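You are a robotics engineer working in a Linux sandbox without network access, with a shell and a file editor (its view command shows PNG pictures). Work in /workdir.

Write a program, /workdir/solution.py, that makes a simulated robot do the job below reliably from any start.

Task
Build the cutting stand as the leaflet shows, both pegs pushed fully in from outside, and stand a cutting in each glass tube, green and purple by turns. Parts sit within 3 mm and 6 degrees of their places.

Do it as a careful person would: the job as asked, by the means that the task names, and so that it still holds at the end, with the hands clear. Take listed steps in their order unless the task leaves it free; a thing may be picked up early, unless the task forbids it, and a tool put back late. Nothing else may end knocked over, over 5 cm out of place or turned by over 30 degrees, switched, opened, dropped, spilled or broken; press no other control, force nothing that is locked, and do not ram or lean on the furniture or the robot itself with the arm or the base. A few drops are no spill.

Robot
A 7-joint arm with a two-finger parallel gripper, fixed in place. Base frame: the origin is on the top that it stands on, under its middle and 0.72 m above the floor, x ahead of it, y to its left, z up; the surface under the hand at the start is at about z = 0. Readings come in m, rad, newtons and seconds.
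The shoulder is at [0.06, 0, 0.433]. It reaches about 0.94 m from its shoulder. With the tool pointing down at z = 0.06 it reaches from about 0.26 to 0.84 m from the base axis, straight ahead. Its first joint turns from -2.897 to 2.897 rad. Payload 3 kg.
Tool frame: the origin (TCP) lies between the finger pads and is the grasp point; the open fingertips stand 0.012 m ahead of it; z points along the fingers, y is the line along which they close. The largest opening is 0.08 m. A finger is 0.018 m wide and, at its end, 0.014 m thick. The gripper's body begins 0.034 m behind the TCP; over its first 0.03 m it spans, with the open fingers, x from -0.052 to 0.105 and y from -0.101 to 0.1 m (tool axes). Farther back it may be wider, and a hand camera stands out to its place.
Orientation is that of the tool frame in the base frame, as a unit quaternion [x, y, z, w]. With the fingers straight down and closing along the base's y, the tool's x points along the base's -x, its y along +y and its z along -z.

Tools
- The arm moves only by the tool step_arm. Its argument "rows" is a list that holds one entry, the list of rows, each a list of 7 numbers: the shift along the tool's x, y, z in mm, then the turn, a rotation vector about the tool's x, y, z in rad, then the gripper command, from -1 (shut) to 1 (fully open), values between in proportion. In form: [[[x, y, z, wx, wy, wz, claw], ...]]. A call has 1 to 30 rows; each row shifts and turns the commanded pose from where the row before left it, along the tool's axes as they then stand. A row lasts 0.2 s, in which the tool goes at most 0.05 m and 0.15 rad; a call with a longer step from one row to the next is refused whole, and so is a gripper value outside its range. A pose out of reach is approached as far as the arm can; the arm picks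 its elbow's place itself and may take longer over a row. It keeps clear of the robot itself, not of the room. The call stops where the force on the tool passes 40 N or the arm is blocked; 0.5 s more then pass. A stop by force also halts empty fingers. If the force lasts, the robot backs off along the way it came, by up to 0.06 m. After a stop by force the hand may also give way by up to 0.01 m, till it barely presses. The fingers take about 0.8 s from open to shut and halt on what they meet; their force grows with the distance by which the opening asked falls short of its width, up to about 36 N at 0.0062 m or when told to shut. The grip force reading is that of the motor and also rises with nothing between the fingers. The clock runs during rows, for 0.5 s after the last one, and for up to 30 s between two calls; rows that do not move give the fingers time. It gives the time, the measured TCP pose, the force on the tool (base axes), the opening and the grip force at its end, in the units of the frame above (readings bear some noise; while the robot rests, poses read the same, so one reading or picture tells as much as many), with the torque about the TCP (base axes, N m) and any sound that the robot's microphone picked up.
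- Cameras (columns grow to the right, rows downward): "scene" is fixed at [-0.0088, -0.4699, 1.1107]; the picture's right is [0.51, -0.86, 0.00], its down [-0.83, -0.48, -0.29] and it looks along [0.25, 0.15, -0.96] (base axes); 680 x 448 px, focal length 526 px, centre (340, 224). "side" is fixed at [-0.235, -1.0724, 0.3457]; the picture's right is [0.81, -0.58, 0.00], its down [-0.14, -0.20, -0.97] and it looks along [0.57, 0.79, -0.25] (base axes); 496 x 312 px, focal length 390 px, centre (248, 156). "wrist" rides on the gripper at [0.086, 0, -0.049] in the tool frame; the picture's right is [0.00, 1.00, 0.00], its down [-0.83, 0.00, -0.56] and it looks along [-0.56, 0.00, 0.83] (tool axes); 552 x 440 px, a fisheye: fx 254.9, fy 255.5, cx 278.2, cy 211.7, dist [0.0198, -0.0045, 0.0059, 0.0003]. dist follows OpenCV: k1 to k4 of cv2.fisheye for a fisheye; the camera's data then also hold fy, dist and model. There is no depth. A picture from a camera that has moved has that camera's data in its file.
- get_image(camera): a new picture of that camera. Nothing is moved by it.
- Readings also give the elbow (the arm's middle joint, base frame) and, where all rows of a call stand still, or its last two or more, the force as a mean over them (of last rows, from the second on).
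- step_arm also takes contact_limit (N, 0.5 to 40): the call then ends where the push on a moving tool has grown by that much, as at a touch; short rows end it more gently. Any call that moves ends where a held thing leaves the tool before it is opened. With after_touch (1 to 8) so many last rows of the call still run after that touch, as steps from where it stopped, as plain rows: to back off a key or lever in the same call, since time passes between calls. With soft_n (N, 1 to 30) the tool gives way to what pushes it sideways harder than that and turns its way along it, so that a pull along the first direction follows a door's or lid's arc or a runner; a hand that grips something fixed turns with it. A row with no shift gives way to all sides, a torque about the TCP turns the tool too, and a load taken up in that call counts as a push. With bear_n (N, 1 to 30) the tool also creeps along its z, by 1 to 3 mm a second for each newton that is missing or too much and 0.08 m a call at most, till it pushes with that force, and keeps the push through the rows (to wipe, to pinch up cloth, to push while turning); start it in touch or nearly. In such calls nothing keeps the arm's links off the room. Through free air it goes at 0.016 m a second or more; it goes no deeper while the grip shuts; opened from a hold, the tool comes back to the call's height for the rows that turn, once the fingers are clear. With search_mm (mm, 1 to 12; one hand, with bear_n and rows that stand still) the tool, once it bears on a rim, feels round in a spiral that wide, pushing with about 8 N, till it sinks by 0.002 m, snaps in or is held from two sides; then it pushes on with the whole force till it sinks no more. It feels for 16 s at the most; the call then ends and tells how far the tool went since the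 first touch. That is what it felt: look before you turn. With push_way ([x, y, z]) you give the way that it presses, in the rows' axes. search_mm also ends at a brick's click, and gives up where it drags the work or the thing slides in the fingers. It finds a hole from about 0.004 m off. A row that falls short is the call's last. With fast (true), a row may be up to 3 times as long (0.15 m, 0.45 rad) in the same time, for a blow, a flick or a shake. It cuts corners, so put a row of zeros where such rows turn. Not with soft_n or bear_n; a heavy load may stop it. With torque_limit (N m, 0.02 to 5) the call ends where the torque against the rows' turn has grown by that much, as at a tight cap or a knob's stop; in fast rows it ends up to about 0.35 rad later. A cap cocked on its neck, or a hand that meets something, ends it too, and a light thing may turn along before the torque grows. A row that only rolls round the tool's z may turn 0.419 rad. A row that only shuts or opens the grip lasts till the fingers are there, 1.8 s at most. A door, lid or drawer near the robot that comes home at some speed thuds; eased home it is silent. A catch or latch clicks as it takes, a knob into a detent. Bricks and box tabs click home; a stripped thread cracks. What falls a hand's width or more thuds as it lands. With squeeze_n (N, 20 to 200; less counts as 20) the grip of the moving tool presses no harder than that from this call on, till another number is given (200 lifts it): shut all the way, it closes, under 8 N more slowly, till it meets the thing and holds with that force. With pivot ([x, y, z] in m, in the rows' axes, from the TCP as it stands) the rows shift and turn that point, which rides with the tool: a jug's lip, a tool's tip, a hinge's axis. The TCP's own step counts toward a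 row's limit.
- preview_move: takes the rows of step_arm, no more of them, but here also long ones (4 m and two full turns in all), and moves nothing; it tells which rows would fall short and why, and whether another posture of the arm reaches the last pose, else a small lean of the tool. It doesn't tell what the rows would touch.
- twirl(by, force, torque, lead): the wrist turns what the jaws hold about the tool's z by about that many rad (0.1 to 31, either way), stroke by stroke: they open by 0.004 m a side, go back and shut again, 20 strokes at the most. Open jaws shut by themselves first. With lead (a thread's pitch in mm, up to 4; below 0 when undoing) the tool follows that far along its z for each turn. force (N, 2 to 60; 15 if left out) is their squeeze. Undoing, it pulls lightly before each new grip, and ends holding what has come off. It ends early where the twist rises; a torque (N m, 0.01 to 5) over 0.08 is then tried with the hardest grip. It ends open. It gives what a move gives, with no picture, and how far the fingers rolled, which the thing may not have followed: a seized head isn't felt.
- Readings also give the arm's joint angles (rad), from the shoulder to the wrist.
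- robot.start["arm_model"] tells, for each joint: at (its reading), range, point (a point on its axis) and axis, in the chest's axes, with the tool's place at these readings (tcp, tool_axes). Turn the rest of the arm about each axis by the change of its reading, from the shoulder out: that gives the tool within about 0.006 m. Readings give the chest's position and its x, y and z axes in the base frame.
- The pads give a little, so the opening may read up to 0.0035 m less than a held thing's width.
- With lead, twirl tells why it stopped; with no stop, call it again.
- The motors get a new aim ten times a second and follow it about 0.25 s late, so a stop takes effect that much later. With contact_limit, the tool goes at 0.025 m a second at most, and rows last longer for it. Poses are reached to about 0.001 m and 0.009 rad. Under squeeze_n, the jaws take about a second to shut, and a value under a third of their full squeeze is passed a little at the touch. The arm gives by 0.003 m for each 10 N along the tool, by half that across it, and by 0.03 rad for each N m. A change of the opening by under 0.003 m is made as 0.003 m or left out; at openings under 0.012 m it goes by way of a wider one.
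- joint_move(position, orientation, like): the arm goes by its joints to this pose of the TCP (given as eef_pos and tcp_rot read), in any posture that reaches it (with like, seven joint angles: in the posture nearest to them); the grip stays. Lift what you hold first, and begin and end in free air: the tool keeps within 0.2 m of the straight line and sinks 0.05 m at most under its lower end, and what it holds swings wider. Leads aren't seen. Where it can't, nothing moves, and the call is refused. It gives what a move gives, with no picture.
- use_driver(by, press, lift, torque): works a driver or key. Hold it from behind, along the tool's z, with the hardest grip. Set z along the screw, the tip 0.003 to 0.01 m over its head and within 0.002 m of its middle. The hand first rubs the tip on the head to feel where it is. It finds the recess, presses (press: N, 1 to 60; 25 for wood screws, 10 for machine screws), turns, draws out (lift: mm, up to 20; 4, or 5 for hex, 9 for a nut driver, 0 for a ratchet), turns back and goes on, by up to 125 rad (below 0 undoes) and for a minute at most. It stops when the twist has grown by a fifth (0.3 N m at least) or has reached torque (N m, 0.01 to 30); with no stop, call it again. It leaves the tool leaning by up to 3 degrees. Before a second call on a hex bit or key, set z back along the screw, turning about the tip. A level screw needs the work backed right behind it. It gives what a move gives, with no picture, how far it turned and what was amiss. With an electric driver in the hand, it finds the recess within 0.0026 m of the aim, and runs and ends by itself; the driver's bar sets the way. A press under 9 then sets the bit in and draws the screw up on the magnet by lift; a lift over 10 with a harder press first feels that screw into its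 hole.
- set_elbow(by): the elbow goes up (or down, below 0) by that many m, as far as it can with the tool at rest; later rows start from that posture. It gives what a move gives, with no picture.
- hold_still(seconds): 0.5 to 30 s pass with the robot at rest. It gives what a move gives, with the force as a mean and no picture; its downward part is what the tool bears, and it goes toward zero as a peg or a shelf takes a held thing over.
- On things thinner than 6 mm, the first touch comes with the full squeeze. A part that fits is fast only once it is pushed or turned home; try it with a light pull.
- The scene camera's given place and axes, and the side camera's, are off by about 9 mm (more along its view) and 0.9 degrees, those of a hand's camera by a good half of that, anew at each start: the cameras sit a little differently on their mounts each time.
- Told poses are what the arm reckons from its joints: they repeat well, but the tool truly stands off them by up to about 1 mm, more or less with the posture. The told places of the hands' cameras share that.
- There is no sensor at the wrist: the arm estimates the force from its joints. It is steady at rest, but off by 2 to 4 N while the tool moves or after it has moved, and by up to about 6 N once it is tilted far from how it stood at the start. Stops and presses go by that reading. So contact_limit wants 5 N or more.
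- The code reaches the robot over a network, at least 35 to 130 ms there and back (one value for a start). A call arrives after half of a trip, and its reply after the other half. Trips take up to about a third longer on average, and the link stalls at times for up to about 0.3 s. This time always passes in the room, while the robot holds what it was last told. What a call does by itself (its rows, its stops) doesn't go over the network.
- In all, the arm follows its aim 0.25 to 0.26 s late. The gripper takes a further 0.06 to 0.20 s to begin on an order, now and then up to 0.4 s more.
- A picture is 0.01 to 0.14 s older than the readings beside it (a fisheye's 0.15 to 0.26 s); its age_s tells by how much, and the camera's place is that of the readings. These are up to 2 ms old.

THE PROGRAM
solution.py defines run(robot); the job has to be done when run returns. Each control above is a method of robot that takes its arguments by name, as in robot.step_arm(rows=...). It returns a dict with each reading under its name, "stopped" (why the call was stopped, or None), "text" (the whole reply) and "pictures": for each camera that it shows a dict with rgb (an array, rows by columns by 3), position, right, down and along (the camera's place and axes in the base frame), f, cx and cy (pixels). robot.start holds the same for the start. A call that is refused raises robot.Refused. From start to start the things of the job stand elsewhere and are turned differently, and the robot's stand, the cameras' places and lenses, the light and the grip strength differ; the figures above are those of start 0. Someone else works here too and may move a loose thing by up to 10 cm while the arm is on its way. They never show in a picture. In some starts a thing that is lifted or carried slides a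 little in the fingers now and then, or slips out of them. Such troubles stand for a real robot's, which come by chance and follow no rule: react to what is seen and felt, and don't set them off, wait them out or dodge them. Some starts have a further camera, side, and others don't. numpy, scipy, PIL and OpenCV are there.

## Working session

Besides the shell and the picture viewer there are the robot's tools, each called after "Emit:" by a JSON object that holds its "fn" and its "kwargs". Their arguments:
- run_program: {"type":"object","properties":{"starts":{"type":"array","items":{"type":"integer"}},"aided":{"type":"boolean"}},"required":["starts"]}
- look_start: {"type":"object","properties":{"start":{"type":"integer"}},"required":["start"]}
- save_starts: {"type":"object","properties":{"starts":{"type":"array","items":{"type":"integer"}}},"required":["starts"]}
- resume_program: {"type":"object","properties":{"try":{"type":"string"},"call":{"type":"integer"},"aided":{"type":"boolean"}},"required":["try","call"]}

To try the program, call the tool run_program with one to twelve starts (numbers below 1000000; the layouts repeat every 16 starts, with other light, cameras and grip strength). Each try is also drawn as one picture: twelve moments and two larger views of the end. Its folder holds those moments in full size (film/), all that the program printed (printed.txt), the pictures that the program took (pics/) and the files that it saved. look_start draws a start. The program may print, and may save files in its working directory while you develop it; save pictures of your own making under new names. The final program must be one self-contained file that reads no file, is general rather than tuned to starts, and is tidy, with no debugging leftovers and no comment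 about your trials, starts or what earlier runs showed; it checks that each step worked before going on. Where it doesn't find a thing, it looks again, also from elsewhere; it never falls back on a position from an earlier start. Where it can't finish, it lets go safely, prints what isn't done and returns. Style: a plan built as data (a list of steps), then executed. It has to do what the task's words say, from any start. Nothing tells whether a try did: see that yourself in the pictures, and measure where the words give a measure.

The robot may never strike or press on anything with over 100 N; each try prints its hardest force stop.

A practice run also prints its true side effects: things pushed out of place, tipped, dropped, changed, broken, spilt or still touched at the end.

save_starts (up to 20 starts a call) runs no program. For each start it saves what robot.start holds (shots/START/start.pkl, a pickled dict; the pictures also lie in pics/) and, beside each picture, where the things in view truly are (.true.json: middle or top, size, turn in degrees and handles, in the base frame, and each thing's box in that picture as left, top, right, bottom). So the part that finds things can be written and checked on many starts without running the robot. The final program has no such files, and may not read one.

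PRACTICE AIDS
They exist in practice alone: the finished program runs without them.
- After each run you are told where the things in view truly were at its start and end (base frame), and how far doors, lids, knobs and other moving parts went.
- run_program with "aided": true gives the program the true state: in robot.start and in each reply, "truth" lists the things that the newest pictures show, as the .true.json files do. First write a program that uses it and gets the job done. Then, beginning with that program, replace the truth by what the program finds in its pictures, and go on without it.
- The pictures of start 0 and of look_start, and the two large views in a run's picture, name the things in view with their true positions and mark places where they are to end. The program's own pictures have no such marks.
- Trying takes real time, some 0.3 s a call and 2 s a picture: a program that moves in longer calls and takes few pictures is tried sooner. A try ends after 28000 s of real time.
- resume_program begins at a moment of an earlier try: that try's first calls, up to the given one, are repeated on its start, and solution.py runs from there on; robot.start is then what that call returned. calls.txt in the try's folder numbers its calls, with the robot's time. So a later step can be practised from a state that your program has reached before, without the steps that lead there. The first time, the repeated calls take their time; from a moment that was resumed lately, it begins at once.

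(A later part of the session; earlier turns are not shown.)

```bash
cd /workdir && cat src/30_reach.py src/55_plan.py
```

```text
# ---------------------------------------------------------------- the arm's geometry

SHOULDER = np.array([0.06, 0.0, 0.433])
UPPER_ARM, FOREARM = np.array([0.0825, 0, 0.316]), np.array([-0.0825, 0, 0.384])
WRIST_OFFSET, HAND_LENGTH = 0.088, 0.207
Q_LOW = np.array([-2.862, -1.727, -2.862, 0.105, -2.862, -0.575, -3.647])
Q_HIGH = np.array([2.862, 1.727, 2.862, 3.036, 2.862, 3.124, 2.076])
# Balls that cover the links: link, place in its axes, radius (mm).
BALLS = np.array([
    [0, 0, 0, -170, 62], [0, 0, -25, -100, 66], [0, 0, -62, -30, 66], [0, 0, -66, 0, 64],
    [1, 0, 66, 0, 64], [1, 0, 62, 30, 66], [1, 0, 25, 100, 66], [1, 0, 0, 160, 62],
    [2, -82, 0, -100, 62], [2, -50, 25, -55, 64], [2, 0, 56, 0, 58],
    [3, 0, -56, 0, 58], [3, -50, -25, 55, 64], [3, -82, 0, 100, 62],
    [4, 0, 0, -235, 60], [4, 0, 42, -185, 54], [4, 0, 76, -135, 40], [4, 0, 84, -85, 40], [4, 0, 76, -40, 46],
    [4, 0, 70, 0, 54],
    [5, 0, 5, 0, 56], [5, -44, 0, -5, 58], [5, -88, 0, -10, 54], [5, -88, 0, 40, 50]])
BALL_LINK, BALL_AT, BALL_RADIUS = BALLS[:, 0], BALLS[:, 1:4] * MM, BALLS[:, 4] * MM


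def about(axis, angle):
    """Rotation matrices about one of the three axes."""
    R = np.zeros(np.shape(angle) + (3, 3))
    i, j = (axis + 1) % 3, (axis + 2) % 3
    R[..., axis, axis] = 1
    R[..., i, i] = R[..., j, j] = np.cos(angle)
    R[..., j, i], R[..., i, j] = np.sin(angle), -np.sin(angle)
    return R


def wrap(angle, middle=0.0):
    return (angle - middle + np.pi) % (2 * np.pi) - np.pi + middle


def forward(q):
    """The tool's pose and the middles of the balls, for a stack of postures."""
    turns = [about(2, q[..., 0])]
    for joint in range(1, 7):
        turns.append(turns[-1] @ about(1 if joint % 2 else 2, q[..., joint]))
    elbow = SHOULDER + turns[2] @ UPPER_ARM
    wrist = elbow + turns[3] @ FOREARM
    tool = pose(wrist - WRIST_OFFSET * turns[5][..., 0] + HAND_LENGTH * turns[6][..., 2])
    tool[..., :3, :3] = turns[6]
    origins = [SHOULDER, SHOULDER, elbow, elbow, wrist, wrist]
    return tool, np.stack([origins[link] + turns[link] @ at for link, at in zip(BALL_LINK, BALL_AT)], -2)


def postures(T, last=np.linspace(Q_LOW[6] + 0.02, Q_HIGH[6] - 0.02, 100)):
    """The postures that reach a pose of the tool, at these angles of the last joint."""
    R6 = T[:3, :3] @ about(2, -last)
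    span = T[:3, 3] - HAND_LENGTH * T[:3, 2] + WRIST_OFFSET * R6[..., 0] - SHOULDER
    a, b = np.linalg.norm(UPPER_ARM), np.linalg.norm(FOREARM)
    straight = np.arctan2(UPPER_ARM[0], UPPER_ARM[2]) - np.arctan2(FOREARM[0], FOREARM[2])
    found = []
    with np.errstate(invalid="ignore"):
        q4 = straight + np.arccos(((span ** 2).sum(-1) - a * a - b * b) / (2 * a * b))
        span4 = UPPER_ARM @ about(1, q4) + FOREARM
        span6 = np.einsum("nji,nj->ni", R6, span)
        swing = np.arccos(span4[:, 2] / np.hypot(span6[:, 0], span6[:, 2]))
        for side in (1, -1):
            q6 = wrap(np.arctan2(-span6[:, 0], span6[:, 2]) + side * swing, 1.27)
            span5 = np.einsum("nij,nj->ni", about(1, q6), span6)
            q5 = wrap(np.arctan2(span4[:, 1], span4[:, 0]) - np.arctan2(span5[:, 1], span5[:, 0]))
            R3 = R6 @ about(1, -q6) @ about(2, -q5) @ about(1, -q4)
            for lean in (1, -1):
                q1 = np.arctan2(lean * R3[:, 1, 2], lean * R3[:, 0, 2])
                q3 = np.arctan2(lean * R3[:, 2, 1], -lean * R3[:, 2, 0])
                found.append(np.stack([q1, lean * np.arccos(R3[:, 2, 2].clip(-1, 1)), q3, q4, q5, q6, last], -1))
        q = np.concatenate(found)
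        return q[((q > Q_LOW) & (q < Q_HIGH)).all(-1)]


def strain(q):
    """How awkward postures are: near a joint's limit, stretched out, or twisted away from elbow-up."""
    spare = np.minimum(q - Q_LOW, Q_HIGH - q)
    spare[..., 3] = np.minimum(3 * (Q_HIGH[3] - q[..., 3]), q[..., 3] - 0.6)
    return (8 * (np.maximum(0.4 - spare, 0) ** 2).sum(-1) + 0.25 * q[..., 2] ** 2 + 0.12 * q[..., 4] ** 2
            + 0.4 * np.maximum(np.abs(q[..., 0]) - 2.0, 0))


def follow(q, poses):
    """The posture q and those that follow it along these poses; None where the arm can't go on smoothly."""
    path = [q]
    for T in poses:
        options = postures(T, q[6] + np.linspace(-0.5, 0.5, 41))
        jump = np.linalg.norm(options - q, axis=-1)
        if not len(options) or jump.min() > 0.9:
            return None
        q = options[np.argmin(jump + 0.3 * strain(options))]
        path.append(q)


def spare_reach(poses):
    """By how much poses are within reach, by a quick test that passes all that the arm can reach, and some more."""
    span = poses[..., :3, 3] - HAND_LENGTH * poses[..., :3, 2] - SHOULDER
    along = (span * poses[..., :3, 2]).sum(-1)
    across = np.sqrt(np.maximum((span ** 2).sum(-1) - along ** 2, 0))
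    return np.minimum(0.718 - np.hypot(along, across - WRIST_OFFSET), np.hypot(along, across + WRIST_OFFSET) - 0.22)


def line_up(corners, shift=0.012, turn=0.1):
    """Poses close together along the straight ways from each of these poses to the next."""
    poses = [corners[0][None]]
    for A, B in zip(corners, corners[1:]):
        distance, angle = gap(A, B)
        count = int(np.ceil(max(distance / shift, angle / turn, 1e-6)))
        poses.append(blend(A, B, np.arange(1, count + 1) / count))
    return np.concatenate(poses)


# ---------------------------------------------------------------- free room

FAR = 0.03      # gaps are measured up to this
ARM_MARGIN, SWING_MARGIN = 0.012, 0.025
LEAST_GAP = {"mounting": 3.0, "leaflet": 4.0, "counter": 8.0, "cutting": -9.0}     # mm; leaves may be brushed


def placed(poses, shape):
    """Middles, axes and half sizes of a shape's blocks at each of these poses."""
    blocks = np.array(shape.blocks)
    middle = np.einsum("kij,mj->kmi", poses[:, :3, :3], blocks[:, :3]) + poses[:, None, :3, 3]
    return (middle.reshape(-1, 3), np.repeat(poses[:, :3, :3], len(blocks), 0), np.tile(blocks[:, 3:], (len(poses), 1)))


def block_gaps(a, b):
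    """At least how far blocks are apart, pair by pair, by their separating axes."""
    (middle_a, axes_a, half_a), (middle_b, axes_b, half_b) = a, b
    R = axes_a.transpose(0, 2, 1) @ axes_b
    t = np.einsum("nki,nk->ni", axes_a, middle_b - middle_a)
    size, i, j = np.abs(R), [1, 2, 0], [2, 0, 1]
    faces_a = np.abs(t) - half_a - np.einsum("nij,nj->ni", size, half_b)
    faces_b = np.abs(np.einsum("nij,ni->nj", R, t)) - half_b - np.einsum("nij,ni->nj", size, half_a)
    crossed = (np.abs(t[:, j, None] * R[:, i] - t[:, i, None] * R[:, j])
               - half_a[:, i, None] * size[:, j] - half_a[:, j, None] * size[:, i]
               - half_b[:, None, i] * size[:, :, j] - half_b[:, None, j] * size[:, :, i])
    sine = np.sqrt(np.maximum(1 - R ** 2, 1e-9))
    crossed = np.where(sine > 0.05, crossed / sine, -1).reshape(-1, 9)
    return np.hstack([faces_a, faces_b, crossed]).max(1)


def ball_gaps(middles, radii, blocks):
    """Gaps between balls (..., balls, 3) and blocks, as (..., balls, blocks)."""
    centre, axes, half = blocks
    off = np.abs(np.einsum("...nk,nki->...ni", middles[..., None, :] - centre, axes)) - half
    return np.linalg.norm(np.maximum(off, 0), axis=-1) - radii[:, None]


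class Room:
    """The blocks of these bodies, to be kept clear of."""

    def __init__(self, bodies):
        parts = [placed(body.at()[None], body.shape) for body in bodies]
        self.blocks = tuple(np.concatenate(column) for column in zip(*parts))
        self.extent = np.einsum("nij,nj->ni", np.abs(self.blocks[1]), self.blocks[2])
        self.least = np.array([LEAST_GAP.get(body.kind, 0.7) * MM for body in bodies for _ in body.shape.blocks])

    def gaps(self, poses, shape, far=FAR):
        """For a shape at each of these poses, the gap to each block of the room, up to far."""
        middle, axes, half = placed(poses, shape)
        extent = np.einsum("nij,nj->ni", np.abs(axes), half) + far
        near = np.ones((len(middle), len(self.extent)), bool)
        for axis in range(3):
            near &= np.abs(middle[:, axis, None] - self.blocks[0][:, axis]) < extent[:, axis, None] + self.extent[:, axis]
        mine, theirs = np.nonzero(near)
        gaps = np.full(near.shape, far)
        gaps[mine, theirs] = block_gaps((middle[mine], axes[mine], half[mine]), [c[theirs] for c in self.blocks])
        return gaps.reshape(len(poses), -1, len(self.extent)).min(1).clip(None, far)

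    def tightness(self, poses, shape, exempt=None):
        """A cost for each pose that grows as the shape comes near to blocks, and is infinite where it's too near.

        exempt gives for each block a gap that is accepted as it is.
        """
        chunks = np.array_split(poses, len(poses) // 800 + 1)
        gaps = np.concatenate([self.gaps(chunk, shape, 0.016) for chunk in chunks if len(chunk)] or [self.least[None][:0]])
        if exempt is not None:
            gaps[gaps >= exempt] = FAR
        cost = np.where(self.least < 0, 0.25 * (1 - gaps / 0.004).clip(0) ** 2, (1 - (gaps - self.least) / 0.007).clip(0) ** 2)
        return np.where((gaps < self.least).any(1), np.inf, cost.sum(1))

    def gap(self, poses, shape):
        return self.gaps(poses, shape).min(1)

    def arm_gap(self, q, loads):
        """For a stack of postures, the least gap round the arm's links: to the room, to each other and to the loads.

        loads lists the shapes that go with the tool, each with its pose in the tool's axes.
        """
        tool, balls = forward(q)
        column, inner, outer, wrist = BALL_LINK <= 1, BALL_LINK <= 2, BALL_LINK >= 2, BALL_LINK >= 4
        apart = np.linalg.norm(balls[:, column, None] - balls[:, None, wrist], axis=-1)
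        least = (apart - BALL_RADIUS[column, None] - BALL_RADIUS[wrist]).min((1, 2)) + 0.01
        tall = self.blocks[0][:, 2] + self.extent[:, 2] > balls[:, outer, 2].min() - BALL_RADIUS.max() - FAR
        gaps = ball_gaps(balls[:, outer], BALL_RADIUS[outer], [c[tall] for c in self.blocks])
        least = np.minimum(least, gaps.min((1, 2), initial=FAR))
        for shape, T in loads:
            back = inv(tool @ T)
            local = np.einsum("kij,knj->kni", back[:, :3, :3], balls[:, inner]) + back[:, None, :3, 3]
            least = np.minimum(least, ball_gaps(local, BALL_RADIUS[inner], placed(np.eye(4)[None], shape)).min((1, 2)))
        return least

    def load_gap(self, tools, loads):
        return np.min([self.gap(tools @ T, shape) for shape, T in loads], 0)

    def posture_path(self, corners, loads, near=None):
        """The easiest postures along these poses of the tool that keep clear, with their cost; or (inf, None)."""
        options = postures(corners[0])
        cost = strain(options) + (0 if near is None else 0.12 * np.abs(options - near).sum(-1))
        options, cost = options[np.argsort(cost)], np.sort(cost)
        poses = line_up(corners, 0.05, 0.3)[1:]
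        for _ in range(6):
            if not len(options):
                break
            if self.arm_gap(options[:1], loads)[0] > ARM_MARGIN:
                path = follow(options[0], poses)
                if path is not None and self.arm_gap(path, loads).min() > ARM_MARGIN:
                    return cost[0] - strain(path[0]) + strain(path).max(), path
            other = np.abs(options - options[0]).max(-1) > 0.5
            options, cost = options[other], cost[other]
        return np.inf, None

    def swing_clear(self, a, b, loads):
        """Whether the arm can go straight by its joints from one posture to another."""
        q = np.linspace(a, b, int(np.abs(b - a).max() / 0.035) + 3)
        tools = forward(q)[0]
        places = tools[:, :3, 3]
        share = np.clip((places - places[0]) @ unit(places[-1] - places[0]), 0, np.linalg.norm(places[-1] - places[0]))
        stray = np.linalg.norm(places - places[0] - share[:, None] * unit(places[-1] - places[0]), axis=-1)
        if stray.max() > 0.17 or places[:, 2].min() < places[[0, -1], 2].min() - 0.035:
            return False
        gaps = np.minimum(self.load_gap(tools, loads), self.arm_gap(q, loads))
        gone = np.abs(q - a).max(-1)
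        leeway = np.minimum(gaps[0] + 0.05 * gone, gaps[-1] + 0.05 * gone[::-1]) - 0.002
        return bool((gaps >= np.minimum(SWING_MARGIN, leeway)).all())

    def exits(self, q, loads):
        """Postures in freer air, near and far, that the tool reaches from this one on a straight line."""
        tool, found = forward(q)[0], []
        ways = [EZ, -tool[:3, 2]] + [unit(up * EZ + heading(turn * DEG)) for up in (2, 0.6) for turn in range(0, 360, 45)]
        lines = pose(np.arange(27)[:, None] * 0.01 * np.array(ways)[:, None]) @ tool
        gaps = self.load_gap(lines.reshape(-1, 4, 4), loads).reshape(len(ways), -1)
        for length in (6, 15, 26):
            least = gaps[:, :length + 1].min(1)
            cost = np.array(ways) @ -EZ - 150 * gaps[:, length] - 60 * least
            for index in np.argsort(cost):
                path = follow(q, lines[index, length % 5 + 5:length + 1:5]) if least[index] > min(gaps[0, 0] - MM, 0.005) else None
                if path is not None and self.arm_gap(path[1:], loads).min() > ARM_MARGIN:
                    found.append(path[-1])
                    break
        return found

    def route(self, start, goal, loads, barred):
        """The shortest way from one posture to another that has none of the barred legs; None if there is none.

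        Each leg is a posture, and whether it takes a careful straight move of the tool, as in a tight spot.
        """
        def allowed(a, b):
            return all(np.abs(np.array([a, b]) - leg).max() > 0.1 for leg in barred)

        if allowed(start, goal) and self.swing_clear(start, goal, loads):
            return [(goal, False)]
        first, last = self.exits(start, loads), self.exits(goal, loads)
        hubs = [np.array([np.arctan2(*(forward(q)[0][:3, 3] - SHOULDER)[1::-1]).clip(-2.6, 2.6), -0.2, 0, 2.15, 0, 1.19, q[6]])
                for q in (start, goal)]
        nodes = [start] + first + hubs + [(a + b) / 2 for a in first[-2:] for b in last[-2:]] + last + [goal]
        queue, reached = [(0.0, 0, 0, False, [])], set()
        while queue:
            length, i, j, straight, legs = heapq.heappop(queue)
            if j in reached or j and not (allowed(nodes[i], nodes[j]) and (straight or self.swing_clear(nodes[i], nodes[j], loads))):
                continue
            reached.add(j)
            if j == len(nodes) - 1:
                return [(nodes[k], straight) for k, straight in legs]
            for k in set(range(len(nodes))) - reached:
                tight = j == 0 and k <= len(first) or k == len(nodes) - 1 and j >= k - len(last)
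                for straight in {False, tight}:
                    cost = np.abs(nodes[k] - nodes[j]).max() * (1 + 4 * straight) + 0.5 + 2 * straight
                    heapq.heappush(queue, (length + cost, j, k, straight, legs + [(k, straight)]))
        return None


# ---------------------------------------------------------------- ways to take a part and to put it

Take = collections.namedtuple("Take", "part grip approach lift q cost")
Put = collections.namedtuple("Put", "goal way retreat q cost")
Slide = collections.namedtuple("Slide", "grip goal q cost")
Seat = collections.namedtuple("Seat", "goals way")      # goals(grip) gives the part's poses and their costs


def shifted(T, shifts):
    return [moved(T, shift) for shift in shifts]


class Planner:
    """Finds how a part can be taken from where it is and put at a seat, with the bench as it stands."""

    def __init__(self, bench, part):
        self.bench, self.part = bench, part
        self.room = bench.room([part])
        self.outside = bench.room([part] + bench.group(bench.base) + [bench.board] * (part.kind == "tube"))
        self.brush = (4 if part.kind == "cutting" else 1) * MM      # how far the part's blocks may be cut into

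    def hand_tightness(self, tools, options):
        """For tool poses, each with its grip, how tight it is for the open hand, and how far from upright."""
        cost = np.where(spare_reach(tools) > 0, 0.6 * np.arccos(-tools[:, 2, 2].clip(-1, 1)) ** 2, np.inf)
        openings = np.array([grip.opening for grip in options])
        for opening in np.unique(openings):
            some = (openings == opening) & np.isfinite(cost)
            cost[some] += self.room.tightness(tools[some], hand_shape(opening))
        return cost

    def lifts(self):
        """Ways, as shifts, by which the part itself gets free: straight up, or a little up, aside and up."""
        T, shape = self.part.at(), self.part.shape
        resting = self.room.gaps(T[None], shape)[0].clip(None, 0) - 1.5 * self.brush

        def rise(shift, heights, clear):
            return next((shift + h * EZ for h in heights if self.room.gap(moved(T, shift + h * EZ)[None], shape)[0] > clear),
                        shift + heights[-1] * EZ)

        free = rise(0 * EZ, (0.012, 0.026, 0.048), 0.003)
        ways = [[free]] + [[free, free + far * heading(yaw_of(T) + angle * DEG)]
                           for far in (0.03, 0.06, 0.11) for angle in range(0, 360, 45)]
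        found = []
        for way in ways:
            way = way + [rise(way[-1], (0.05, 0.075, 0.1, 0.13), SWING_MARGIN)]
            poses = line_up(shifted(T, [0 * EZ] + way), 0.006)
            cost = self.room.tightness(poses, shape, resting).max() + self.room.tightness(poses[-1:], shape)[0]
            found.append((cost + (len(way) > 2) * (1 + 5 * np.linalg.norm(way[1][:2])), way))
        return sorted((entry for entry in found if np.isfinite(entry[0])), key=lambda entry: entry[0])

    def ways_out(self, tool, hand, T, more=()):
        """The ways, as shifts, by which the open hand gets clear of the part at T, each with its cost."""
        own, back = Room([Body("own", self.part.shape, T)]), -tool[:3, 2]
        for way in ([0.06 * back], [0.06 * EZ], [0.025 * back, 0.025 * back + 0.06 * EZ], *more):
            poses = line_up(shifted(tool, [0 * EZ] + way), 0.006)
            cost, gaps = self.room.tightness(poses, hand)[2:].max(), own.gap(poses, hand)
            if np.isfinite(cost) and gaps.min() > min(gaps[0], 0) - self.brush and self.room.gap(poses[-1:], hand)[0] > 0.005:
                yield cost, way

    def take(self, grip, lifts):
        """How to come at the part with a grip and to lift it; None where that can't be done."""
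        tool, hand = self.part.at() @ grip.T, hand_shape(grip.opening)
        for extra, lift in lifts:
            tight = self.room.tightness(line_up(shifted(tool, [0 * EZ] + lift), 0.008), hand_shape(grip.width))
            if np.isfinite(tight.max()):
                for cost, way in self.ways_out(tool, hand, self.part.at(), [lift]):
                    effort, q = self.room.posture_path(shifted(tool, way[::-1] + [0 * EZ] + lift), [(hand, np.eye(4))])
                    if q is not None:
                        return Take(self.part, grip, way[::-1], lift, q[0], extra + tight[2:].max() + cost + effort)
                return None
        return None

    def put(self, grip, goal, way):
        """How to bring the part to a goal along a way of shifts, and to leave it there; None where that can't be done."""
        tool, shape = goal @ grip.T, self.part.shape
        loads = [(hand_shape(grip.width), np.eye(4)), (shape, inv(grip.T))]
        poses = line_up(shifted(tool, way + [0 * EZ]), 0.008)
        resting = self.outside.gaps(goal[None], shape)[0].clip(0) - 2 * MM
        tight = self.room.tightness(poses, loads[0][0]).max() + self.outside.tightness(poses @ loads[1][1], shape, resting).max()
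        if np.isfinite(tight):
            for cost, retreat in self.ways_out(tool, hand_shape(grip.opening), goal):
                effort, q = self.room.posture_path(shifted(tool, way + [0 * EZ] + retreat), loads)
                return None if q is None else Put(goal, way, retreat, q[0], tight + cost + effort)
        return None

    def goals(self, options, seat):
        """Every pair of a grip and a goal at which the hand has room, as (cost, index of the grip, goal)."""
        entries = [(cost, index, goal) for index, grip in enumerate(options) for goal, cost in zip(*seat.goals(grip))]
        costs, indices, goals = (np.array(column) for column in zip(*entries))
        tools = goals @ np.array([grip.T for grip in options])[indices]
        costs = costs + self.hand_tightness(tools, [options[index] for index in indices])
        return [entry for entry in zip(costs, indices, goals) if np.isfinite(entry[0])]

    def best_put(self, options, seat):
        """The best of these grips for putting the part at a seat, and how to do it; (None, None) if none will do."""
        grip, best = None, None
        for cost, index, goal in sorted(self.goals(options, seat), key=lambda entry: entry[0]):
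            if best and cost > best.cost - 0.1:
                break
            put = self.put(options[index], goal, seat.way)
            if put and (not best or cost + put.cost < best.cost):
                grip, best = options[index], put._replace(cost=cost + put.cost)
        return grip, best

    def best_take(self, options, seat):
        """The best way to take the part such that it can then be put at the seat; None if there is none."""
        tools, lifts, own = self.part.at() @ np.array([grip.T for grip in options]), self.lifts(), Room([self.part])
        costs = np.array([grip.cost for grip in options]) + self.hand_tightness(tools, options)
        for failed in self.bench.tried:
            costs += 2 * np.exp(-np.linalg.norm((tools - failed)[:, :3] * [2, 2, 2, 40], axis=(1, 2)))
        order = [index for index in np.argsort(costs)[:np.isfinite(costs).sum()]
                 if own.gap(tools[index, None], hand_shape(options[index].opening))[0] > MM - self.brush]
        takes, puts, best, tried = {}, {}, None, 0
        for batch in np.array_split(order, len(order) // 120 + 1) if order and lifts else ():
            if best:
                break
            pairs = [(costs[batch[k]] + cost, batch[k], goal) for cost, k, goal in self.goals([options[i] for i in batch], seat)]
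            for cost, index, goal in sorted(pairs, key=lambda entry: entry[0]):
                if best and (cost > best.cost - 0.5 or tried > 60):
                    break
                key = np.round(goal @ options[index].T, 3).tobytes()
                if takes.get(index, True) is None or puts.get(key, True) is None:
                    continue
                tried += bool(best)
                if index not in takes:
                    takes[index] = self.take(options[index], lifts)
                if takes[index] and key not in puts:
                    puts[key] = self.put(options[index], goal, seat.way)
                if takes[index] and puts[key] and (not best or cost + takes[index].cost + puts[key].cost < best.cost):
                    best = takes[index]._replace(cost=cost + takes[index].cost + puts[key].cost)
        return best

    def slide(self, options, goal):
        """The best way to slide the part over the table to a goal with one of these grips; None if there is none."""
        group, found = self.bench.group(self.part), []
        room, riders = self.bench.room(group), Room(group[1:] + [self.bench.table])
        for grip in options:
            hand, (start, end) = hand_shape(grip.opening), np.array([self.part.at(), goal]) @ grip.T
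            corners = [moved(start, 0.06 * EZ), start, end, moved(end, 0.06 * EZ)]
            cost = grip.cost + room.tightness(line_up(corners), hand).max() + riders.tightness(start[None], hand)[0]
            effort, q = room.posture_path(corners, [(hand, np.eye(4))]) if np.isfinite(cost) else (np.inf, None)
            if q is not None:
                found.append(Slide(grip, goal, q[0], cost + effort))
        return min(found, key=lambda slide: slide.cost, default=None)

    def elbow_room(self, origin, points):
        """A short slide that takes these points of the part (mm) away from the robot; None if they have room enough."""
        bench, T = self.bench, self.part.T
        goals = np.array([T] + [moved(origin @ turned(yaw * DEG), far * heading(way * DEG))
                                for far in (0.02, 0.042) for way in range(0, 360, 30) for yaw in steps(24, 6)])
        places = (np.array([[x, y, 0, 1000] for x, y in points]) * MM @ goals.transpose(0, 2, 1))[..., :3] * [1, 1, 0] + 0.09 * EZ
        tall = [body for body in bench.bodies if body.kind in ("tube", "leaflet", "cutting")]
        robot, others = (ball_gaps(places, np.zeros(len(points)), Room(bodies).blocks).min(2) for bodies in ([bench.mounting], tall))
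        if robot[0].min() > 0.078:
            return None
        cost = (((0.125 - robot).clip(0) / 0.03) ** 2 + ((0.07 - others).clip(0) / 0.03) ** 2).sum(1)
        cost += np.linalg.norm((goals - T)[:, :3] * [0.5, 0.5, 0, 8], axis=(1, 2))
        room = bench.room(bench.group(self.part) + [bench.table])
        for index in np.argsort(cost)[:(cost < cost[0] - 1).sum()]:
            gaps = room.gap(line_up([T, goals[index]], 0.005, 0.03), self.part.shape)
            slide = gaps.min() >= min(gaps[0], 0.01) and gaps[-1] > 0.01 and self.slide(grips(self.part.kind), goals[index])
            if slide:
                return slide
        return None

    def parking(self):
        """A seat on a free part of the table, or for a tube in its rack, from which the part can be taken anew."""
        bench, part = self.bench, self.part
        if part.kind == "tube":
            holes = [bench.board.T @ spot(x, 0, SHEET + 1, yaw) for x in RACK_HOLES for yaw in range(0, 360, 30)]
            return Seat(lambda grip: (holes, np.zeros(len(holes))), [0.125 * EZ])
        row = np.linspace(bench.tray.T[:3, 3], bench.board.T[:3, 3], 16)
        spots = (row[:, None] + np.outer(steps(0.24, 0.04), bench.board.T[:3, 1])).reshape(-1, 3) * [1, 1, 0]
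        free = ball_gaps(spots[:, None] + 0.03 * EZ, np.zeros(1), bench.room([part, bench.table]).blocks).min((1, 2))
        cost = ((np.linalg.norm(spots, axis=1) - 0.52) / 0.15) ** 2 + ((0.17 - free).clip(0) / 0.03) ** 2
        up = part.at()[2, :3]
        if part.kind != "cutting":
            ups = [np.round(up / np.abs(up).max() / 1.999)]
        else:
            ups = np.array([unit(up * [1, 1, 0])] if abs(up[2]) < 0.7 else [EX, -EX, EY, -EY]) + 0.08 * EZ
        goals, costs = [], []
        for up, index, yaw in itertools.product(ups, np.argsort(cost)[:4], np.arange(12) * 30 * DEG):
            T = turned(yaw) @ inv(frame((0, 0, 0), up, np.roll(up, 1)))
            middles, axes, half = placed(T[None], part.shape)
            lowest = (middles[:, 2] - (np.abs(axes[:, 2]) * half).sum(1)).min()
            for drop in np.array([1.2, 7, 14, 24]) * MM:
                goals.append(moved(T, spots[index] - middles[0] * [1, 1, 0] + (drop - lowest) * EZ))
                costs.append(cost[index] - 30 * lowest + 300 * drop + (part.kind == "cutting") * (1 + T[:3, 2] @ unit(spots[index])))
        return Seat(lambda grip: (goals, costs), [0.06 * EZ])
```

```bash
cd /workdir && cat src/70_bench.py
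```

```text
# ---------------------------------------------------------------- what stands where

FLAT = spread([8, 8, 0.8], [0.25, 0.25, 4])     # a thing that lies on the table, its place roughly known
MOUNT_SPREAD = spread([5, 5, 9], 0.8)
GOOD_MATCH = 0.74
CUTTINGS = {"green": 3, "purple": 2}
BOARD_AREA = ((-190, 190), (-40, 300), 20)      # mm; where the cuttings are looked for first
# The ways in which a kind of part may rest on a level surface.
RESTS = {"end": [spot(0, 0, TENON), spot(0, 0, 5.9) @ pose(turn=np.pi / 2 * EY)], "rail": [spot(0, 0, RAIL_THICK / 2)],
         "peg": [spot(0, 0, 6.9)], "tube": [np.eye(4), spot(0, 0, TUBE_RADIUS) @ pose(turn=np.pi / 2 * EY)]}


def in_axes(T, wide):
    """A spread, as seen from the axes T."""
    return np.sqrt(wide.reshape(2, 3) ** 2 @ T[:3, :3] ** 2).ravel()


def middle_of(body):
    return placed(body.at()[None], body.shape)[0].mean(0)


class Bench:
    """The things on the table as far as they are known, and ways to look at them and to get about among them."""

    def __init__(self, arm):
        self.arm = arm
        self.table, self.mounting = Body("table", table_shape()), Body("mounting", mounting_shape())
        self.bodies = [self.table, self.mounting]
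        self.board, self.tray = Body("board", board_shape()), Body("tray", tray_shape())
        self.base, self.leaflet = Body("base", base_shape()), Body("leaflet", leaflet_shape())
        self.parts = [Body("lower rail", rail_shape(40.6), spot(0, 0, 20), self.tray, "rail"),
                      Body("top rail", rail_shape(28.8), spot(0, 87, 20), self.tray, "rail")]
        self.parts += [Body("end", end_shape(), spot(x, -90, 26, 90), self.tray) for x in (5, 85)]
        self.parts += [Body("peg", peg_shape(), spot(x, -92.5, 15, 90), self.tray) for x in (-112, -67)]
        self.parts += [Body("tube", tube_shape(), spot(x, 0, SHEET), self.board) for x in RACK_HOLES]
        self.counter = Body("counter", counter_shape(), parent=self.board)
        self.rests = {self.board: np.eye(4), self.tray: np.eye(4), self.base: spot(0, 0, BASE_TOP), self.leaflet: LEAFLET_LEAN}
        self.sightings = []
        self.tried = []         # poses of the tool at which taking a part has failed
        self.haunts = {}        # for each lost thing, a block round the place where it may be

    def group(self, body):
        """A body with all that ride on it."""
        return [body] + [b for b in self.parts if b is not body and body in b.chain()]

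    def held(self):
        return [body for body in self.bodies if body.parent is self.arm.hand]

    def room(self, without=()):
        return Room([body for body in self.bodies if body.parent is not self.arm.hand and body not in without])

    def loads(self):
        return [(self.arm.hand.shape, np.eye(4))] + [(body.shape, body.T) for body in self.held()]

    def air(self):
        """The room for quick moves: it also spares the places where lost things may be."""
        return Room([body for body in self.bodies if body.parent is not self.arm.hand] + list(self.haunts.values()))

    def go(self, q):
        """Takes the arm to a posture through free air."""
        arm, barred = self.arm, []
        for _ in range(6):
            route = self.air().route(arm.q, q, self.loads(), barred)
            if route is None:
                break
            for stop, straight in route:
                start = arm.q
                if not (arm.glide([forward(stop)[0]], touch=12) if straight else arm.swing(stop)):
                    break
            else:
                return
            if arm.stopped:
                arm.glide([forward((arm.q + start) / 2)[0]], touch=15)
                raise Trouble("the arm met something on its way")
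            barred.append(np.array([start, stop]))
        raise Trouble("no free way for the arm")

    def vantage(self, points, distance, taken=(), floor=0.0, steep=1.0, facing=None):
        """A posture from which the hand's camera sees these points, from another side than the views taken.

        floor is the tool's least height; facing is the normal of a plane that shouldn't be seen edge-on.
        """
        centre, lens = points.mean(0), self.arm.first["wrist"]
        sides = [EZ] + [np.cos(up * DEG) * heading(round_ * DEG) + np.sin(up * DEG) * EZ
                        for up in (75, 60, 45, 30) for round_ in range(0, 360, 30)]
        options = list(itertools.product(sides, (1, 0.75, 1.35), np.arange(8) * 45 * DEG))
        side, scale, roll = (np.array(column) for column in zip(*options))
        cameras = np.array([frame(centre + s * k * distance, -s, np.cross(s, EX + 0.01 * EY)) for s, k, _ in options])
        tools = cameras @ turned(roll) @ inv(CAMERA)
        cost = 2 * np.abs(np.log(scale)) + steep * np.arccos(side[:, 2]) ** 2
        if facing is not None:
            cost += 5 * (np.abs(side @ facing) < 0.24)
        for view in taken:
            cost += 3 * np.exp((side @ unit(view.eye - centre) - 1) / 0.12) + 0.3 * tools[:, :3, 0] @ view.tool[:3, 0]
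        room, loads = self.air(), self.loads()
        able = np.nonzero((spare_reach(tools) > 0) & (tools[:, 2, 3] > floor))[0]
        able = able[room.load_gap(tools[able], loads) > SWING_MARGIN]
        least, best = np.inf, None
        for index in able[np.argsort(cost[able])][:260]:
            if cost[index] > least:
                break
            total = cost[index] + 6 * (1 - lens.imagined(tools[index]).shows(points, self.bodies).mean())
            if total < least:
                effort, path = room.posture_path([tools[index]], loads, self.arm.q)
                if total + 0.6 * effort < least:
                    least, best = total + 0.6 * effort, path[0]
        if best is None:
            raise Trouble("no place to look from")
        return best

    def look_at(self, points, distance, taken=(), floor=0.0, steep=1.0, facing=None):
        self.go(self.vantage(points, distance, taken, floor, steep, facing))
        return self.arm.look()

    @staticmethod
    def patch(T, x, y, z):
        """A grid of points in a body's axes, given by their ranges in mm."""
        return carry(T, np.array(list(itertools.product(np.linspace(*x, 5), np.linspace(*y, 4), [z]))) * MM)

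    @staticmethod
    def outline(body):
        """Points on and just over a body."""
        corners = np.array(list(itertools.product((-1, 1), repeat=3)))
        points = np.concatenate([block[:3] + corners * (block[3:] + MM) for block in body.shape.blocks])
        if body.kind == "cutting":
            points = np.concatenate([SPINE[::2], LEAVES[::4]])
        return carry(body.at(), points)

    # ------------------------------------------------------------ the first survey

    def spy(self, body, views, centre, reach, yaws, cell):
        """Looks for a large thing with its riders in each of the views, and notes where it shows in them."""
        members = [b for b in self.group(body) if b.kind not in ("peg", "tube", "cutting")]
        others = [b for b in self.bodies if b not in members]
        place, seen = body.T, False
        for view in views:
            best, sighting = GOOD_MATCH, None
            for T in [place] + [T for _, T in scan(members, [self.rests[body]], centre, reach, yaws, [view], cell, 3)]:
                if any(gap(T, b.T)[0] < 0.17 for b in (self.board, self.tray, self.base) if b in others):
                    continue
                body.T = T
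                found = fit([view], [(body, T, spread(8, [1, 1, 4]))], others + members, (5, 3, 2))
                match = pooled({member: found[member] for member in members})
                quality = match.share * match.count / (match.count + 0.04 * len(body.shape.points) + 1)
                if quality > best:
                    points = thinned(np.concatenate([view.edges(b, others + members)[:, 2] for b in members]), 16)
                    best, place = quality, self.levelled(body)
                    sighting = (view, body, carry(inv(body.T), points), view.project(points))
            if sighting:
                seen = True
                self.sightings.append(sighting)
        body.T = place
        return seen

    def levelled(self, body):
        """The pose in which a large thing would rest exactly."""
        T = turned(yaw_of(body.T)) @ self.rests[body]
        T[:2, 3] = body.T[:2, 3]
        return T

    def calibrate(self, views):
        """Sets the cameras' mounts and the large things' places so that they agree with the sightings and the views."""
        mounts = list(dict.fromkeys(view.mount for view, _, _, _ in self.sightings))
        large = {body: self.levelled(body) for body in self.rests}

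        def misses(x):
            for mount, (shift, turn) in zip(mounts, x[3 * len(large):].reshape(-1, 2, 3) * MOUNT_SPREAD.reshape(2, 3)):
                mount.T = pose(shift, turn)
            for (body, T), (dx, dy, yaw) in zip(large.items(), 0.03 * x.reshape(-1, 3)):
                body.T = turned(yaw) @ T
                body.T[:3, 3] = T[:3, 3] + [dx, dy, 0]
            return np.concatenate([(view.project(carry(body.T, points)) - pixels).ravel()
                                   for view, body, points, pixels in self.sightings] + [x])

        misses(least_squares(misses, np.zeros(3 * len(large) + 6 * len(mounts)), loss="soft_l1", max_nfev=40).x)
        free = [(b, self.levelled(b), spread(4, 1) if b is self.leaflet else FLAT) for b in large]
        return fit(views, free + [(mount, np.eye(4), MOUNT_SPREAD) for mount in mounts], self.bodies, (4, 3, 2, 2))

    def find_layout(self):
        """Finds the board, the tray, the base and the leaflet roughly, from high above."""
        arm, scene = self.arm, self.arm.first["scene"]
        middle = scene.on_level(scene.centre, 0)
        if arm.T[2, 3] < 0.35:
            arm.glide([moved(arm.T, (0.36 - arm.T[2, 3]) * EZ)], 0.1)
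        ceiling = Body("unknown", Shape(opaque=False).solid([-2000, -2000, 0], [2000, 2000, 290]))
        ceiling.T = frame(SHOULDER * [1, 1, 0], EZ, middle - SHOULDER) @ spot(2130, 0, 0)
        self.bodies.append(ceiling)
        places = [middle + 0.25 * heading(angle * DEG) * (angle > 0) for angle in (0, 360, 120, 240, 60, 180, 300)]
        views, taken = [scene], []
        for place in places:
            taken.append(self.look_at(self.patch(pose(place), (-200, 200), (-200, 200), 0), 0.52, taken[-1:], 0.33, 3))
            views = views[len(taken) > 1:] + [taken[-1], arm.look("scene")]
            for body in (self.board, self.tray, self.base):
                if body not in self.bodies and self.spy(body, views, middle, 0.65, np.arange(120) * 3 * DEG, 0.004):
                    self.bodies += self.group(body)
            if self.board in self.bodies and self.leaflet not in self.bodies:
                behind, yaws = carry(self.board.T, [-0.28, 0.25, 0]), yaw_of(self.board.T) + steps(24, 2) * DEG
                if self.spy(self.leaflet, views + taken[:-1], behind, 0.26, yaws, 0.004):
                    self.bodies.append(self.leaflet)
            missing = [body.name for body in self.rests if body not in self.bodies]
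            if not missing:
                self.bodies[self.bodies.index(ceiling)] = self.counter
                return taken
            views = views[:1] if len(taken) == 1 else []
        raise Trouble("not found: " + ", ".join(missing))

    def survey(self):
        """Measures where everything stands, and with that how the cameras truly sit."""
        views = self.find_layout()
        tour = [(self.tray, ((-130, 130), (-110, 110), 25), 0.27, 2), (self.base, ((-135, 135), (-40, 40), 1), 0.26, 1),
                (self.board, BOARD_AREA, 0.36, 4)]
        for body, area, distance, count in tour:
            taken, facing = [], body.T[:3, 1] if body is self.board else None
            for _ in range(count):
                taken.append(self.look_at(self.patch(body.T, *area), distance, taken, 0.2, 1, facing))
                self.spy(body, taken[-1:], body.T[:3, 3], 0.13, yaw_of(body.T) + steps(30, 1.5) * DEG, 0.002)
            views += taken
        self.calibrate(views + [self.arm.look("scene")])
        self.counter.ride(None)
        if self.base.T[:2, 0] @ self.base.T[:2, 3] < 0:
            self.base.T = self.base.T @ turned(np.pi)
        self.find_plants(views[-5:])

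    def find_plants(self, views):
        """Finds the cuttings on and around the board, with further views if some don't show in these."""
        centre, racked = carry(self.board.T, [0, 0.13, 0.05]), [self.board.T @ spot(x, 115, SHEET) for x in RACK_HOLES]
        for colour, count in CUTTINGS.items():
            found = find_cuttings(colour, views, self.bodies, centre, 0.42, racked)
            for _ in range(3):
                if len(found) < count:
                    views = views + [self.look_at(self.patch(self.board.T, *BOARD_AREA), 0.4, views, 0.24, 0.5, self.board.T[:3, 1])]
                    found = max(find_cuttings(colour, views, self.bodies, centre, 0.42, racked), found, key=len)
            for cutting in found[:count]:
                self.bodies.append(cutting)
                x, y, _ = carry(inv(self.board.T), middle_of(cutting))
                cutting.ride(self.board if max(abs(x), abs(y - 0.065)) < 0.13 else None)
            self.parts += found[:count] + [Body(f"{colour} cutting", cutting_shape(), self.board.T, None, "cutting", colour)
                                           for _ in range(count - len(found))]

    # ------------------------------------------------------------ things that have moved

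    def suspect(self, body, stray):
        """Keeps quick moves away from where a thing may be: up to stray (mm) from its last place."""
        axes = turned(yaw_of(body.at()))
        points = carry(inv(axes), np.concatenate([self.outline(member) for member in self.group(body)])) / MM
        self.haunts[body] = Body("haunt", Shape().solid(points.min(0) - [stray, stray, 500], points.max(0) + [stray, stray, 0]), axes)

    def lose(self, body):
        """Notes that a thing isn't where it was thought to be."""
        if body.parent not in (self.tray, self.board):
            body.ride(None)
        gone = self.group(body)
        self.bodies = [other for other in self.bodies if other not in gone]

    def twin(self, body):
        """Whether a body stands in the place of another one of its kind."""
        return any(other.kind == body.kind and other is not body and np.linalg.norm(middle_of(other) - middle_of(body)) < 0.012
                   for other in self.bodies)

    def spy_part(self, part, views, centre, reach):
        """Looks for a rigid part in the views; tells whether it was found."""
        last, bodies = part.T, self.bodies + [part]
        rests = [moved(rest, level * MM * EZ) for rest in RESTS[part.kind] for level in (0, SHEET, 15, BASE_TOP)]
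        yaws = np.arange(0, 360, 3 if part.kind == "rail" else 7.5) * DEG
        best, place = GOOD_MATCH - 0.12, None
        for T in [last] + [T for _, T in scan([part], rests, centre, reach, yaws, views, reach / 90, 12)]:
            part.T = T
            match = fit(views, [(part, T, in_axes(T, spread([3, 3, 4], 5)))], bodies, (6, 4, 3, 2, 2))[part]
            quality = match.share * match.count / (match.count + 0.06 * len(part.shape.points) + 2)
            note("  candidate", part.name, round(quality, 2), match, show(part.T))  # dev
            if quality > best and not self.twin(part):
                best, place = quality, part.T
        part.T = last if place is None else place
        return place is not None

    def spy_cutting(self, cutting, views, centre, reach):
        """Looks for a cutting in the views; tells whether it was found."""
        last = cutting.T
        for found in find_cuttings(cutting.colour, views, self.bodies, centre, reach + 0.09, [last]):
            cutting.T = found.T
            if not self.twin(cutting):
                return True
        cutting.T = last
        return False

    def locate(self, body):
        """Looks for a thing where it was last, and then farther and farther from there; tells whether it was found."""
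        last = middle_of(body) * [1, 1, 0]
        areas = [(last, 0.15), (last, 0.3)] + [(last + 0.33 * heading(angle * DEG), 0.2) for angle in range(0, 360, 60)]
        for centre, reach in areas[:2] if body in self.rests else areas:
            views, area = [], self.patch(pose(centre), (-800 * reach, 800 * reach), (-800 * reach, 800 * reach), 20)
            with contextlib.suppress(Trouble):
                for _ in range(4 if body.kind == "cutting" else 2):
                    views.append(self.look_at(area, 0.14 + 0.8 * reach, views, 0.2))
            if len(views) < 2:
                continue
            if body in self.rests:
                found = self.spy(body, views, centre, reach, yaw_of(body.T) + steps(88, 2) * DEG, 0.003)
            else:
                found = (self.spy_cutting if body.kind == "cutting" else self.spy_part)(body, views, centre, reach)
            note("search", body.name, found, show(body.T))  # dev
            if found:
                return True
        return False

    def moved_along(self, part):
        """Looks whether the tray or the board that a lost part was on has moved; if not, the part counts as loose."""
        carrier, place, last = part.parent, part.T, part.parent.T
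        part.ride(None)
        self.suspect(carrier, 60)
        self.locate(carrier)
        del self.haunts[carrier]
        distance, angle = gap(last, carrier.T)
        if distance > 0.005 or angle > 2.5 * DEG:
            part.parent, part.T = carrier, place
        else:
            carrier.T = last
        return part.parent is not None

    def search(self, body):
        """Tries to find a lost thing again; tells whether it was found."""
        found = body.parent and self.moved_along(body) or self.locate(body)
        if found:
            self.haunts.pop(body, None)
            self.bodies += self.group(body)
        return found
```

```bash
cd /workdir && cat src/75_work.py
```

```text
# ---------------------------------------------------------------- handling the parts

PLACED = spread([2, 2, 1.2], [0.25, 0.25, 1])           # the stand, as a close picture may show it
RESTING = spread([3, 3, 1], [0.7, 0.7, 4])              # a loose part, likewise
IN_HAND = spread([0.45, 0.3, 0.45], 0.35)               # a held part, in the tool's axes
PLAY = {"end": spread([0.4, 0.4, 0.2], [0.3, 0.6, 1]), "rail": spread([0.4, 0.4, 0.2], [0.5, 0.1, 0.15]),
        "peg": spread([2, 0.4, 0.4], [4, 2, 2]), "tube": spread([0.6, 0.6, 0.5], [0.5, 0.5, 1])}
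# How things may have moved since the last look: a loose part, the stand, a part in the fingers.
NUDGES = mixes([steps(12, 2), steps(12, 2), 0], [0, 0, steps(8, 2)])
SHOVES = mixes([steps(20, 1), steps(5, 1), 0], [0, 0, steps(1.5, 0.5)])
SLIDES = mixes([steps(6, 1.5), 0, steps(6, 1.5)], [0, steps(12, 0.5), 0])
# Pushed along its length, the stand leans on its loose ends before it slides.
LEANS = np.concatenate([shove @ (np.eye(4) + np.multiply.outer(steps(0.08, 0.01), np.outer([1, 0, 0, 0], [0, 0, 1, 0])))
                        for shove in mixes([steps(12, 1), steps(2, 1), 0], [0, 0, steps(0.5, 0.5)])])
SQUEEZE = {"tube": 25, "cutting": 20}                   # N; other parts get the full grip


class Handler:
    """Takes parts, keeps track of them in the hand and lets them go."""

    def __init__(self, bench):
        self.bench, self.arm, self.base = bench, bench.arm, bench.base
        self.homes = {}         # where each part on the stand belongs, in the base's axes
        self.part = None        # the part in the hand ...
        self.grip = None        # ... the grip on it ...
        self.anchor = None      # ... and where it should be in the tool's axes
        self.view = None        # the last picture of the stand ...
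        self.stand = None       # ... and its pose in it, with its lean
        self.way_out = []       # poses of the tool that lead back to free air
        self.missed = []        # things to be searched for
        self.close_ups = {}     # the last close pictures of the cutting that is to be taken next

    def lose(self, body, why, stray=30):
        """Notes that a thing has to be searched for, and gives the trouble that this is."""
        if body is self.part:
            self.part = None
        else:
            self.bench.suspect(body, stray)
        self.homes.pop(body, None)
        self.bench.lose(body)
        self.missed.append(body)
        return Trouble(f"the {body.name} {why}")

    def holding(self):
        return self.arm.squeeze > 5 and abs(self.arm.width + 0.001 - self.grip.width) < 0.0035

    def check_hold(self):
        if self.part and not self.holding():
            raise self.lose(self.part, "slipped out of the fingers")

    def glide(self, corners, touch=12):
        arrived = self.arm.glide(corners, touch=touch, rest=True)
        self.check_hold()
        return arrived

    def leave(self):
        """Takes the hand back to free air."""
        way, self.way_out = self.way_out, []
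        for T in way:
            if not any(self.glide([T], touch) for touch in (10, 20)):
                raise Trouble("the hand is caught")

    # ------------------------------------------------------------ looking

    def recognise(self, part, views):
        """Measures where a loose part rests, and makes sure that the last of the views shows it there."""
        T, bodies = part.at(), self.bench.bodies
        if part.kind == "cutting":
            fit_cutting(part, views, bodies, spread([2, 2, 3], [1.5, 1.5, 10]))
            match = cutting_match(part, views[-1:], bodies)
        else:
            upright = inv(pose(T[:3, 3])) @ T
            match, _ = track(part, part.T, in_axes(T, RESTING), inv(upright) @ NUDGES @ upright, views, bodies)
        note("recognise", part.name, match, show(inv(T) @ part.at()))  # dev
        if match.share < 0.5 or match.count < 4:
            part.put(T)
            raise self.lose(part, "isn't where it was", 60)

    def examine(self, part):
        """Measures a loose part closely, from two sides."""
        views = []
        for _ in range(2):
            views.append(self.bench.look_at(self.bench.outline(part), 0.2, views, steep=0.5))
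        self.recognise(part, views)
        self.close_ups = {part: views}

    def measure_held(self, view):
        part, bodies, last = self.part, self.bench.bodies, self.part.T
        if part.kind == "cutting":
            part.T, views = self.anchor, [view, self.arm.look("scene")]
            pads = frame(self.grip.T[2, 3] * EZ, EZ, np.cross(part.T[1, :3], EZ))
            wide = spread([1, 0.4, 2], [0.7, 2, 8])
            for widened in (wide, wide * [2, 1, 2, 1, 5, 2]):
                match = fit_cutting(part, views, bodies, widened, pads)
                if stem_shows(part, views, bodies, 1):
                    break
                part.T = self.anchor
            else:
                part.T = last
        elif len(view.edges(part, bodies)) < 8:
            return
        else:
            slides = inv(part.T) @ SLIDES @ part.T
            match, slid = track(part, self.anchor, in_axes(part.T, IN_HAND), slides, [view], bodies, doubt=0.27)
            if slid:
                self.anchor = part.T
        note("    held", round(match.share, 2), match.count, show(part.T @ self.grip.T))  # dev

    def measure(self):
        """Looks, and measures the part in the hand and the stand with what is on it. Tells whether the stand showed."""
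        view, bench, base = self.arm.look(), self.bench, self.base
        self.check_hold()
        if self.part:
            self.measure_held(view)
        jumps = LEANS if self.part and self.part.kind == "peg" else SHOVES
        riders = [(body, home, PLAY[body.kind]) for body, home in self.homes.items() if body.kind in PLAY]
        before = {body: body.T for body in bench.group(base)}
        match, jumped = track(base, bench.levelled(base), PLACED, jumps, [view], bench.bodies, riders)
        showed = match.share > 0.55 or match.count < 15
        if match.share <= 0.55:
            for body, T in before.items():
                body.T = T
        self.view, self.stand, (x, y, _, position) = view, base.T, base.T[:3].T
        base.T = frame(position, np.cross(x, y), x)
        note("    stand", round(match.share, 2), match.count, jumped, show(base.T), "lean", round(x @ self.stand[:3, 2] / DEG, 1))  # dev
        return showed

    def find_stand(self):
        """Makes sure that the stand is where it's thought to be, if need be by a look from elsewhere."""
        if not self.measure():
            last, q = self.base.T, self.arm.q
            trouble = self.lose(self.base, "has moved", 100)
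            self.tidy_up()
            if self.base not in self.bench.bodies or gap(last, self.base.T)[0] > 0.005 or gap(last, self.base.T)[1] > 2 * DEG:
                raise trouble
            self.bench.go(q)
            self.measure()

    # ------------------------------------------------------------ taking and letting go

    def come(self, q, opening):
        """Takes the empty hand to a posture, and sets its opening."""
        if opening < self.arm.opening:
            self.arm.jaws(opening)
        self.bench.go(q)
        if opening > self.arm.opening:
            self.arm.jaws(opening)

    def fetch(self, take):
        arm, part, grip = self.arm, take.part, take.grip
        planned = part.at() @ grip.T
        self.bench.tried.append(planned)
        self.come(take.q, grip.opening)
        self.recognise(part, self.close_ups.pop(part, []) + [arm.look()])
        tool = part.at() @ grip.T
        if part.kind in ("tube", "cutting"):
            tool = moved(planned, carry(part.at(), grip.T[2, 3] * EZ) - carry(planned @ inv(grip.T), grip.T[2, 3] * EZ))
        distance, angle = gap(planned, tool)
        if distance > 0.005 or angle > 6 * DEG:
            raise Trouble(f"the {part.name} has moved")
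        self.way_out = shifted(tool, take.approach[::-1])
        self.glide(shifted(tool, take.approach + [0 * EZ]), 10)
        if gap(arm.T, tool)[0] > 0.003:
            raise self.lose(part, "couldn't be reached")
        arm.jaws(0, SQUEEZE.get(part.kind, 200))
        self.grip = grip
        note("width", arm.width, "squeeze", arm.squeeze, "off", show(inv(tool) @ arm.T))  # dev
        if not self.holding():
            arm.jaws(grip.opening)
            raise self.lose(part, "wasn't caught")
        self.anchor = pinched(part.kind, inv(arm.T) @ part.at(), grip)
        self.part, part.parent, part.T = part, arm.hand, self.anchor
        self.way_out = shifted(arm.aim, take.lift)
        self.leave()
        self.bench.tried.pop()

    def drag(self, body, slide):
        """Slides a large thing over the table."""
        arm, bench, self.grip = self.arm, self.bench, slide.grip
        self.come(slide.q, slide.grip.opening)
        match, _ = track(body, bench.levelled(body), PLACED, NUDGES, [arm.look()], bench.bodies)
        note("drag", body.name, match, show(body.T), show(slide.goal))  # dev
        if match.share < 0.55:
            raise self.lose(body, "has moved", 100)
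        tool = bench.levelled(body) @ slide.grip.T
        self.way_out = [moved(tool, 0.06 * EZ)]
        self.glide(self.way_out + [tool], 6)
        arm.jaws(0, 200)
        note("width", arm.width, "squeeze", arm.squeeze, "off", show(inv(tool) @ arm.T))  # dev
        if self.holding():
            start = arm.T
            self.glide([slide.goal @ inv(bench.levelled(body)) @ arm.aim], 15)
            body.T = arm.T @ inv(start) @ body.T
        arm.jaws(slide.grip.opening)
        self.way_out = [moved(arm.aim, 0.06 * EZ)]
        self.lose(body, "was slid aside")

    def plan_put(self, seat):
        """How to put the held part at a seat; None if it can't be done with this grip."""
        return Planner(self.bench, self.part).best_put([self.grip._replace(T=inv(self.part.T))], seat)[1]

    def release(self, retreat, parent=None):
        part, self.part = self.part, None
        part.ride(parent)
        self.arm.jaws(self.grip.opening)
        self.way_out = shifted(self.arm.aim, retreat)

    def park(self):
        """Puts the held part down on the table."""
        part, put = self.part, self.plan_put(Planner(self.bench, self.part).parking())
        if put is None:
            raise Trouble(f"no place to put the {part.name} down")
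        self.bench.go(put.q)
        self.check_hold()
        self.measure_held(self.arm.look())
        tool = put.goal @ inv(part.T)
        self.way_out = shifted(tool, put.way)
        self.glide(shifted(tool, put.way + [0 * EZ]), 7)
        if part.kind == "tube" and gap(self.arm.T, tool)[0] > 0.01:
            raise Trouble("the tube doesn't go back into its rack")
        self.release(put.retreat)
        self.leave()
        self.lose(part, "was put down")

    def let_go(self):
        """Puts down what is still in the hand, if need be straight below, and takes the hand clear."""
        with contextlib.suppress(*self.arm.mishaps):
            self.leave()
            if self.part:
                self.park()
        if self.part:
            above = self.arm.aim
            self.arm.glide([moved(above, -above[2, 3] * EZ)], touch=7)
            self.release([])
            self.arm.glide([above], touch=12)

    def tidy_up(self):
        """Takes the hand to free air, and finds what has been lost."""
        self.check_hold()
        self.leave()
        while self.missed:
            self.bench.search(self.missed.pop())

    def choose(self, parts, seat):
        """The best take of one of these parts, and whether it leads to the seat or only to a better place to take it from."""
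        for purpose in ("seat", "parking", "rescue"):
            takes = []
            for part in parts:
                planner = Planner(self.bench, part)
                if part.kind == "cutting":
                    options = scant_grips(part, planner.room) if purpose == "rescue" else stem_grips(part)
                else:
                    options = skewed_grips(part.kind) if purpose == "rescue" else grips(part.kind)
                takes.append(planner.best_take(options, seat if purpose == "seat" else planner.parking()))
            if any(takes):
                return min(filter(None, takes), key=lambda take: take.cost), purpose == "seat"
        raise Trouble(f"no way to take the {parts[0].name}")

    def bring(self, name, seat):
        """Gets a part of this name into the hand, and gives the way to put it at the seat."""
        bench = self.bench
        for _ in range(6):
            self.tidy_up()
            if self.part:
                put = self.plan_put(seat) if self.part.name == name else None
                if put:
                    return put
                self.park()
                continue
            loose = [part for part in bench.parts if part.name == name and part not in self.homes]
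            known = [part for part in loose if part in bench.bodies]
            if not known and not bench.search(loose[0]):
                raise Trouble(f"the {name} is nowhere to be seen")
            take, direct = self.choose(known or loose[:1], seat)
            note("take", take.part.name, direct, round(take.cost, 1), show(take.grip.T))  # dev
            if take.part.kind == "cutting" and take.part not in self.close_ups:
                self.examine(take.part)
                continue
            self.fetch(take)
            if not direct:
                self.park()
        raise Trouble(f"the {name} can't be brought to its place")
```

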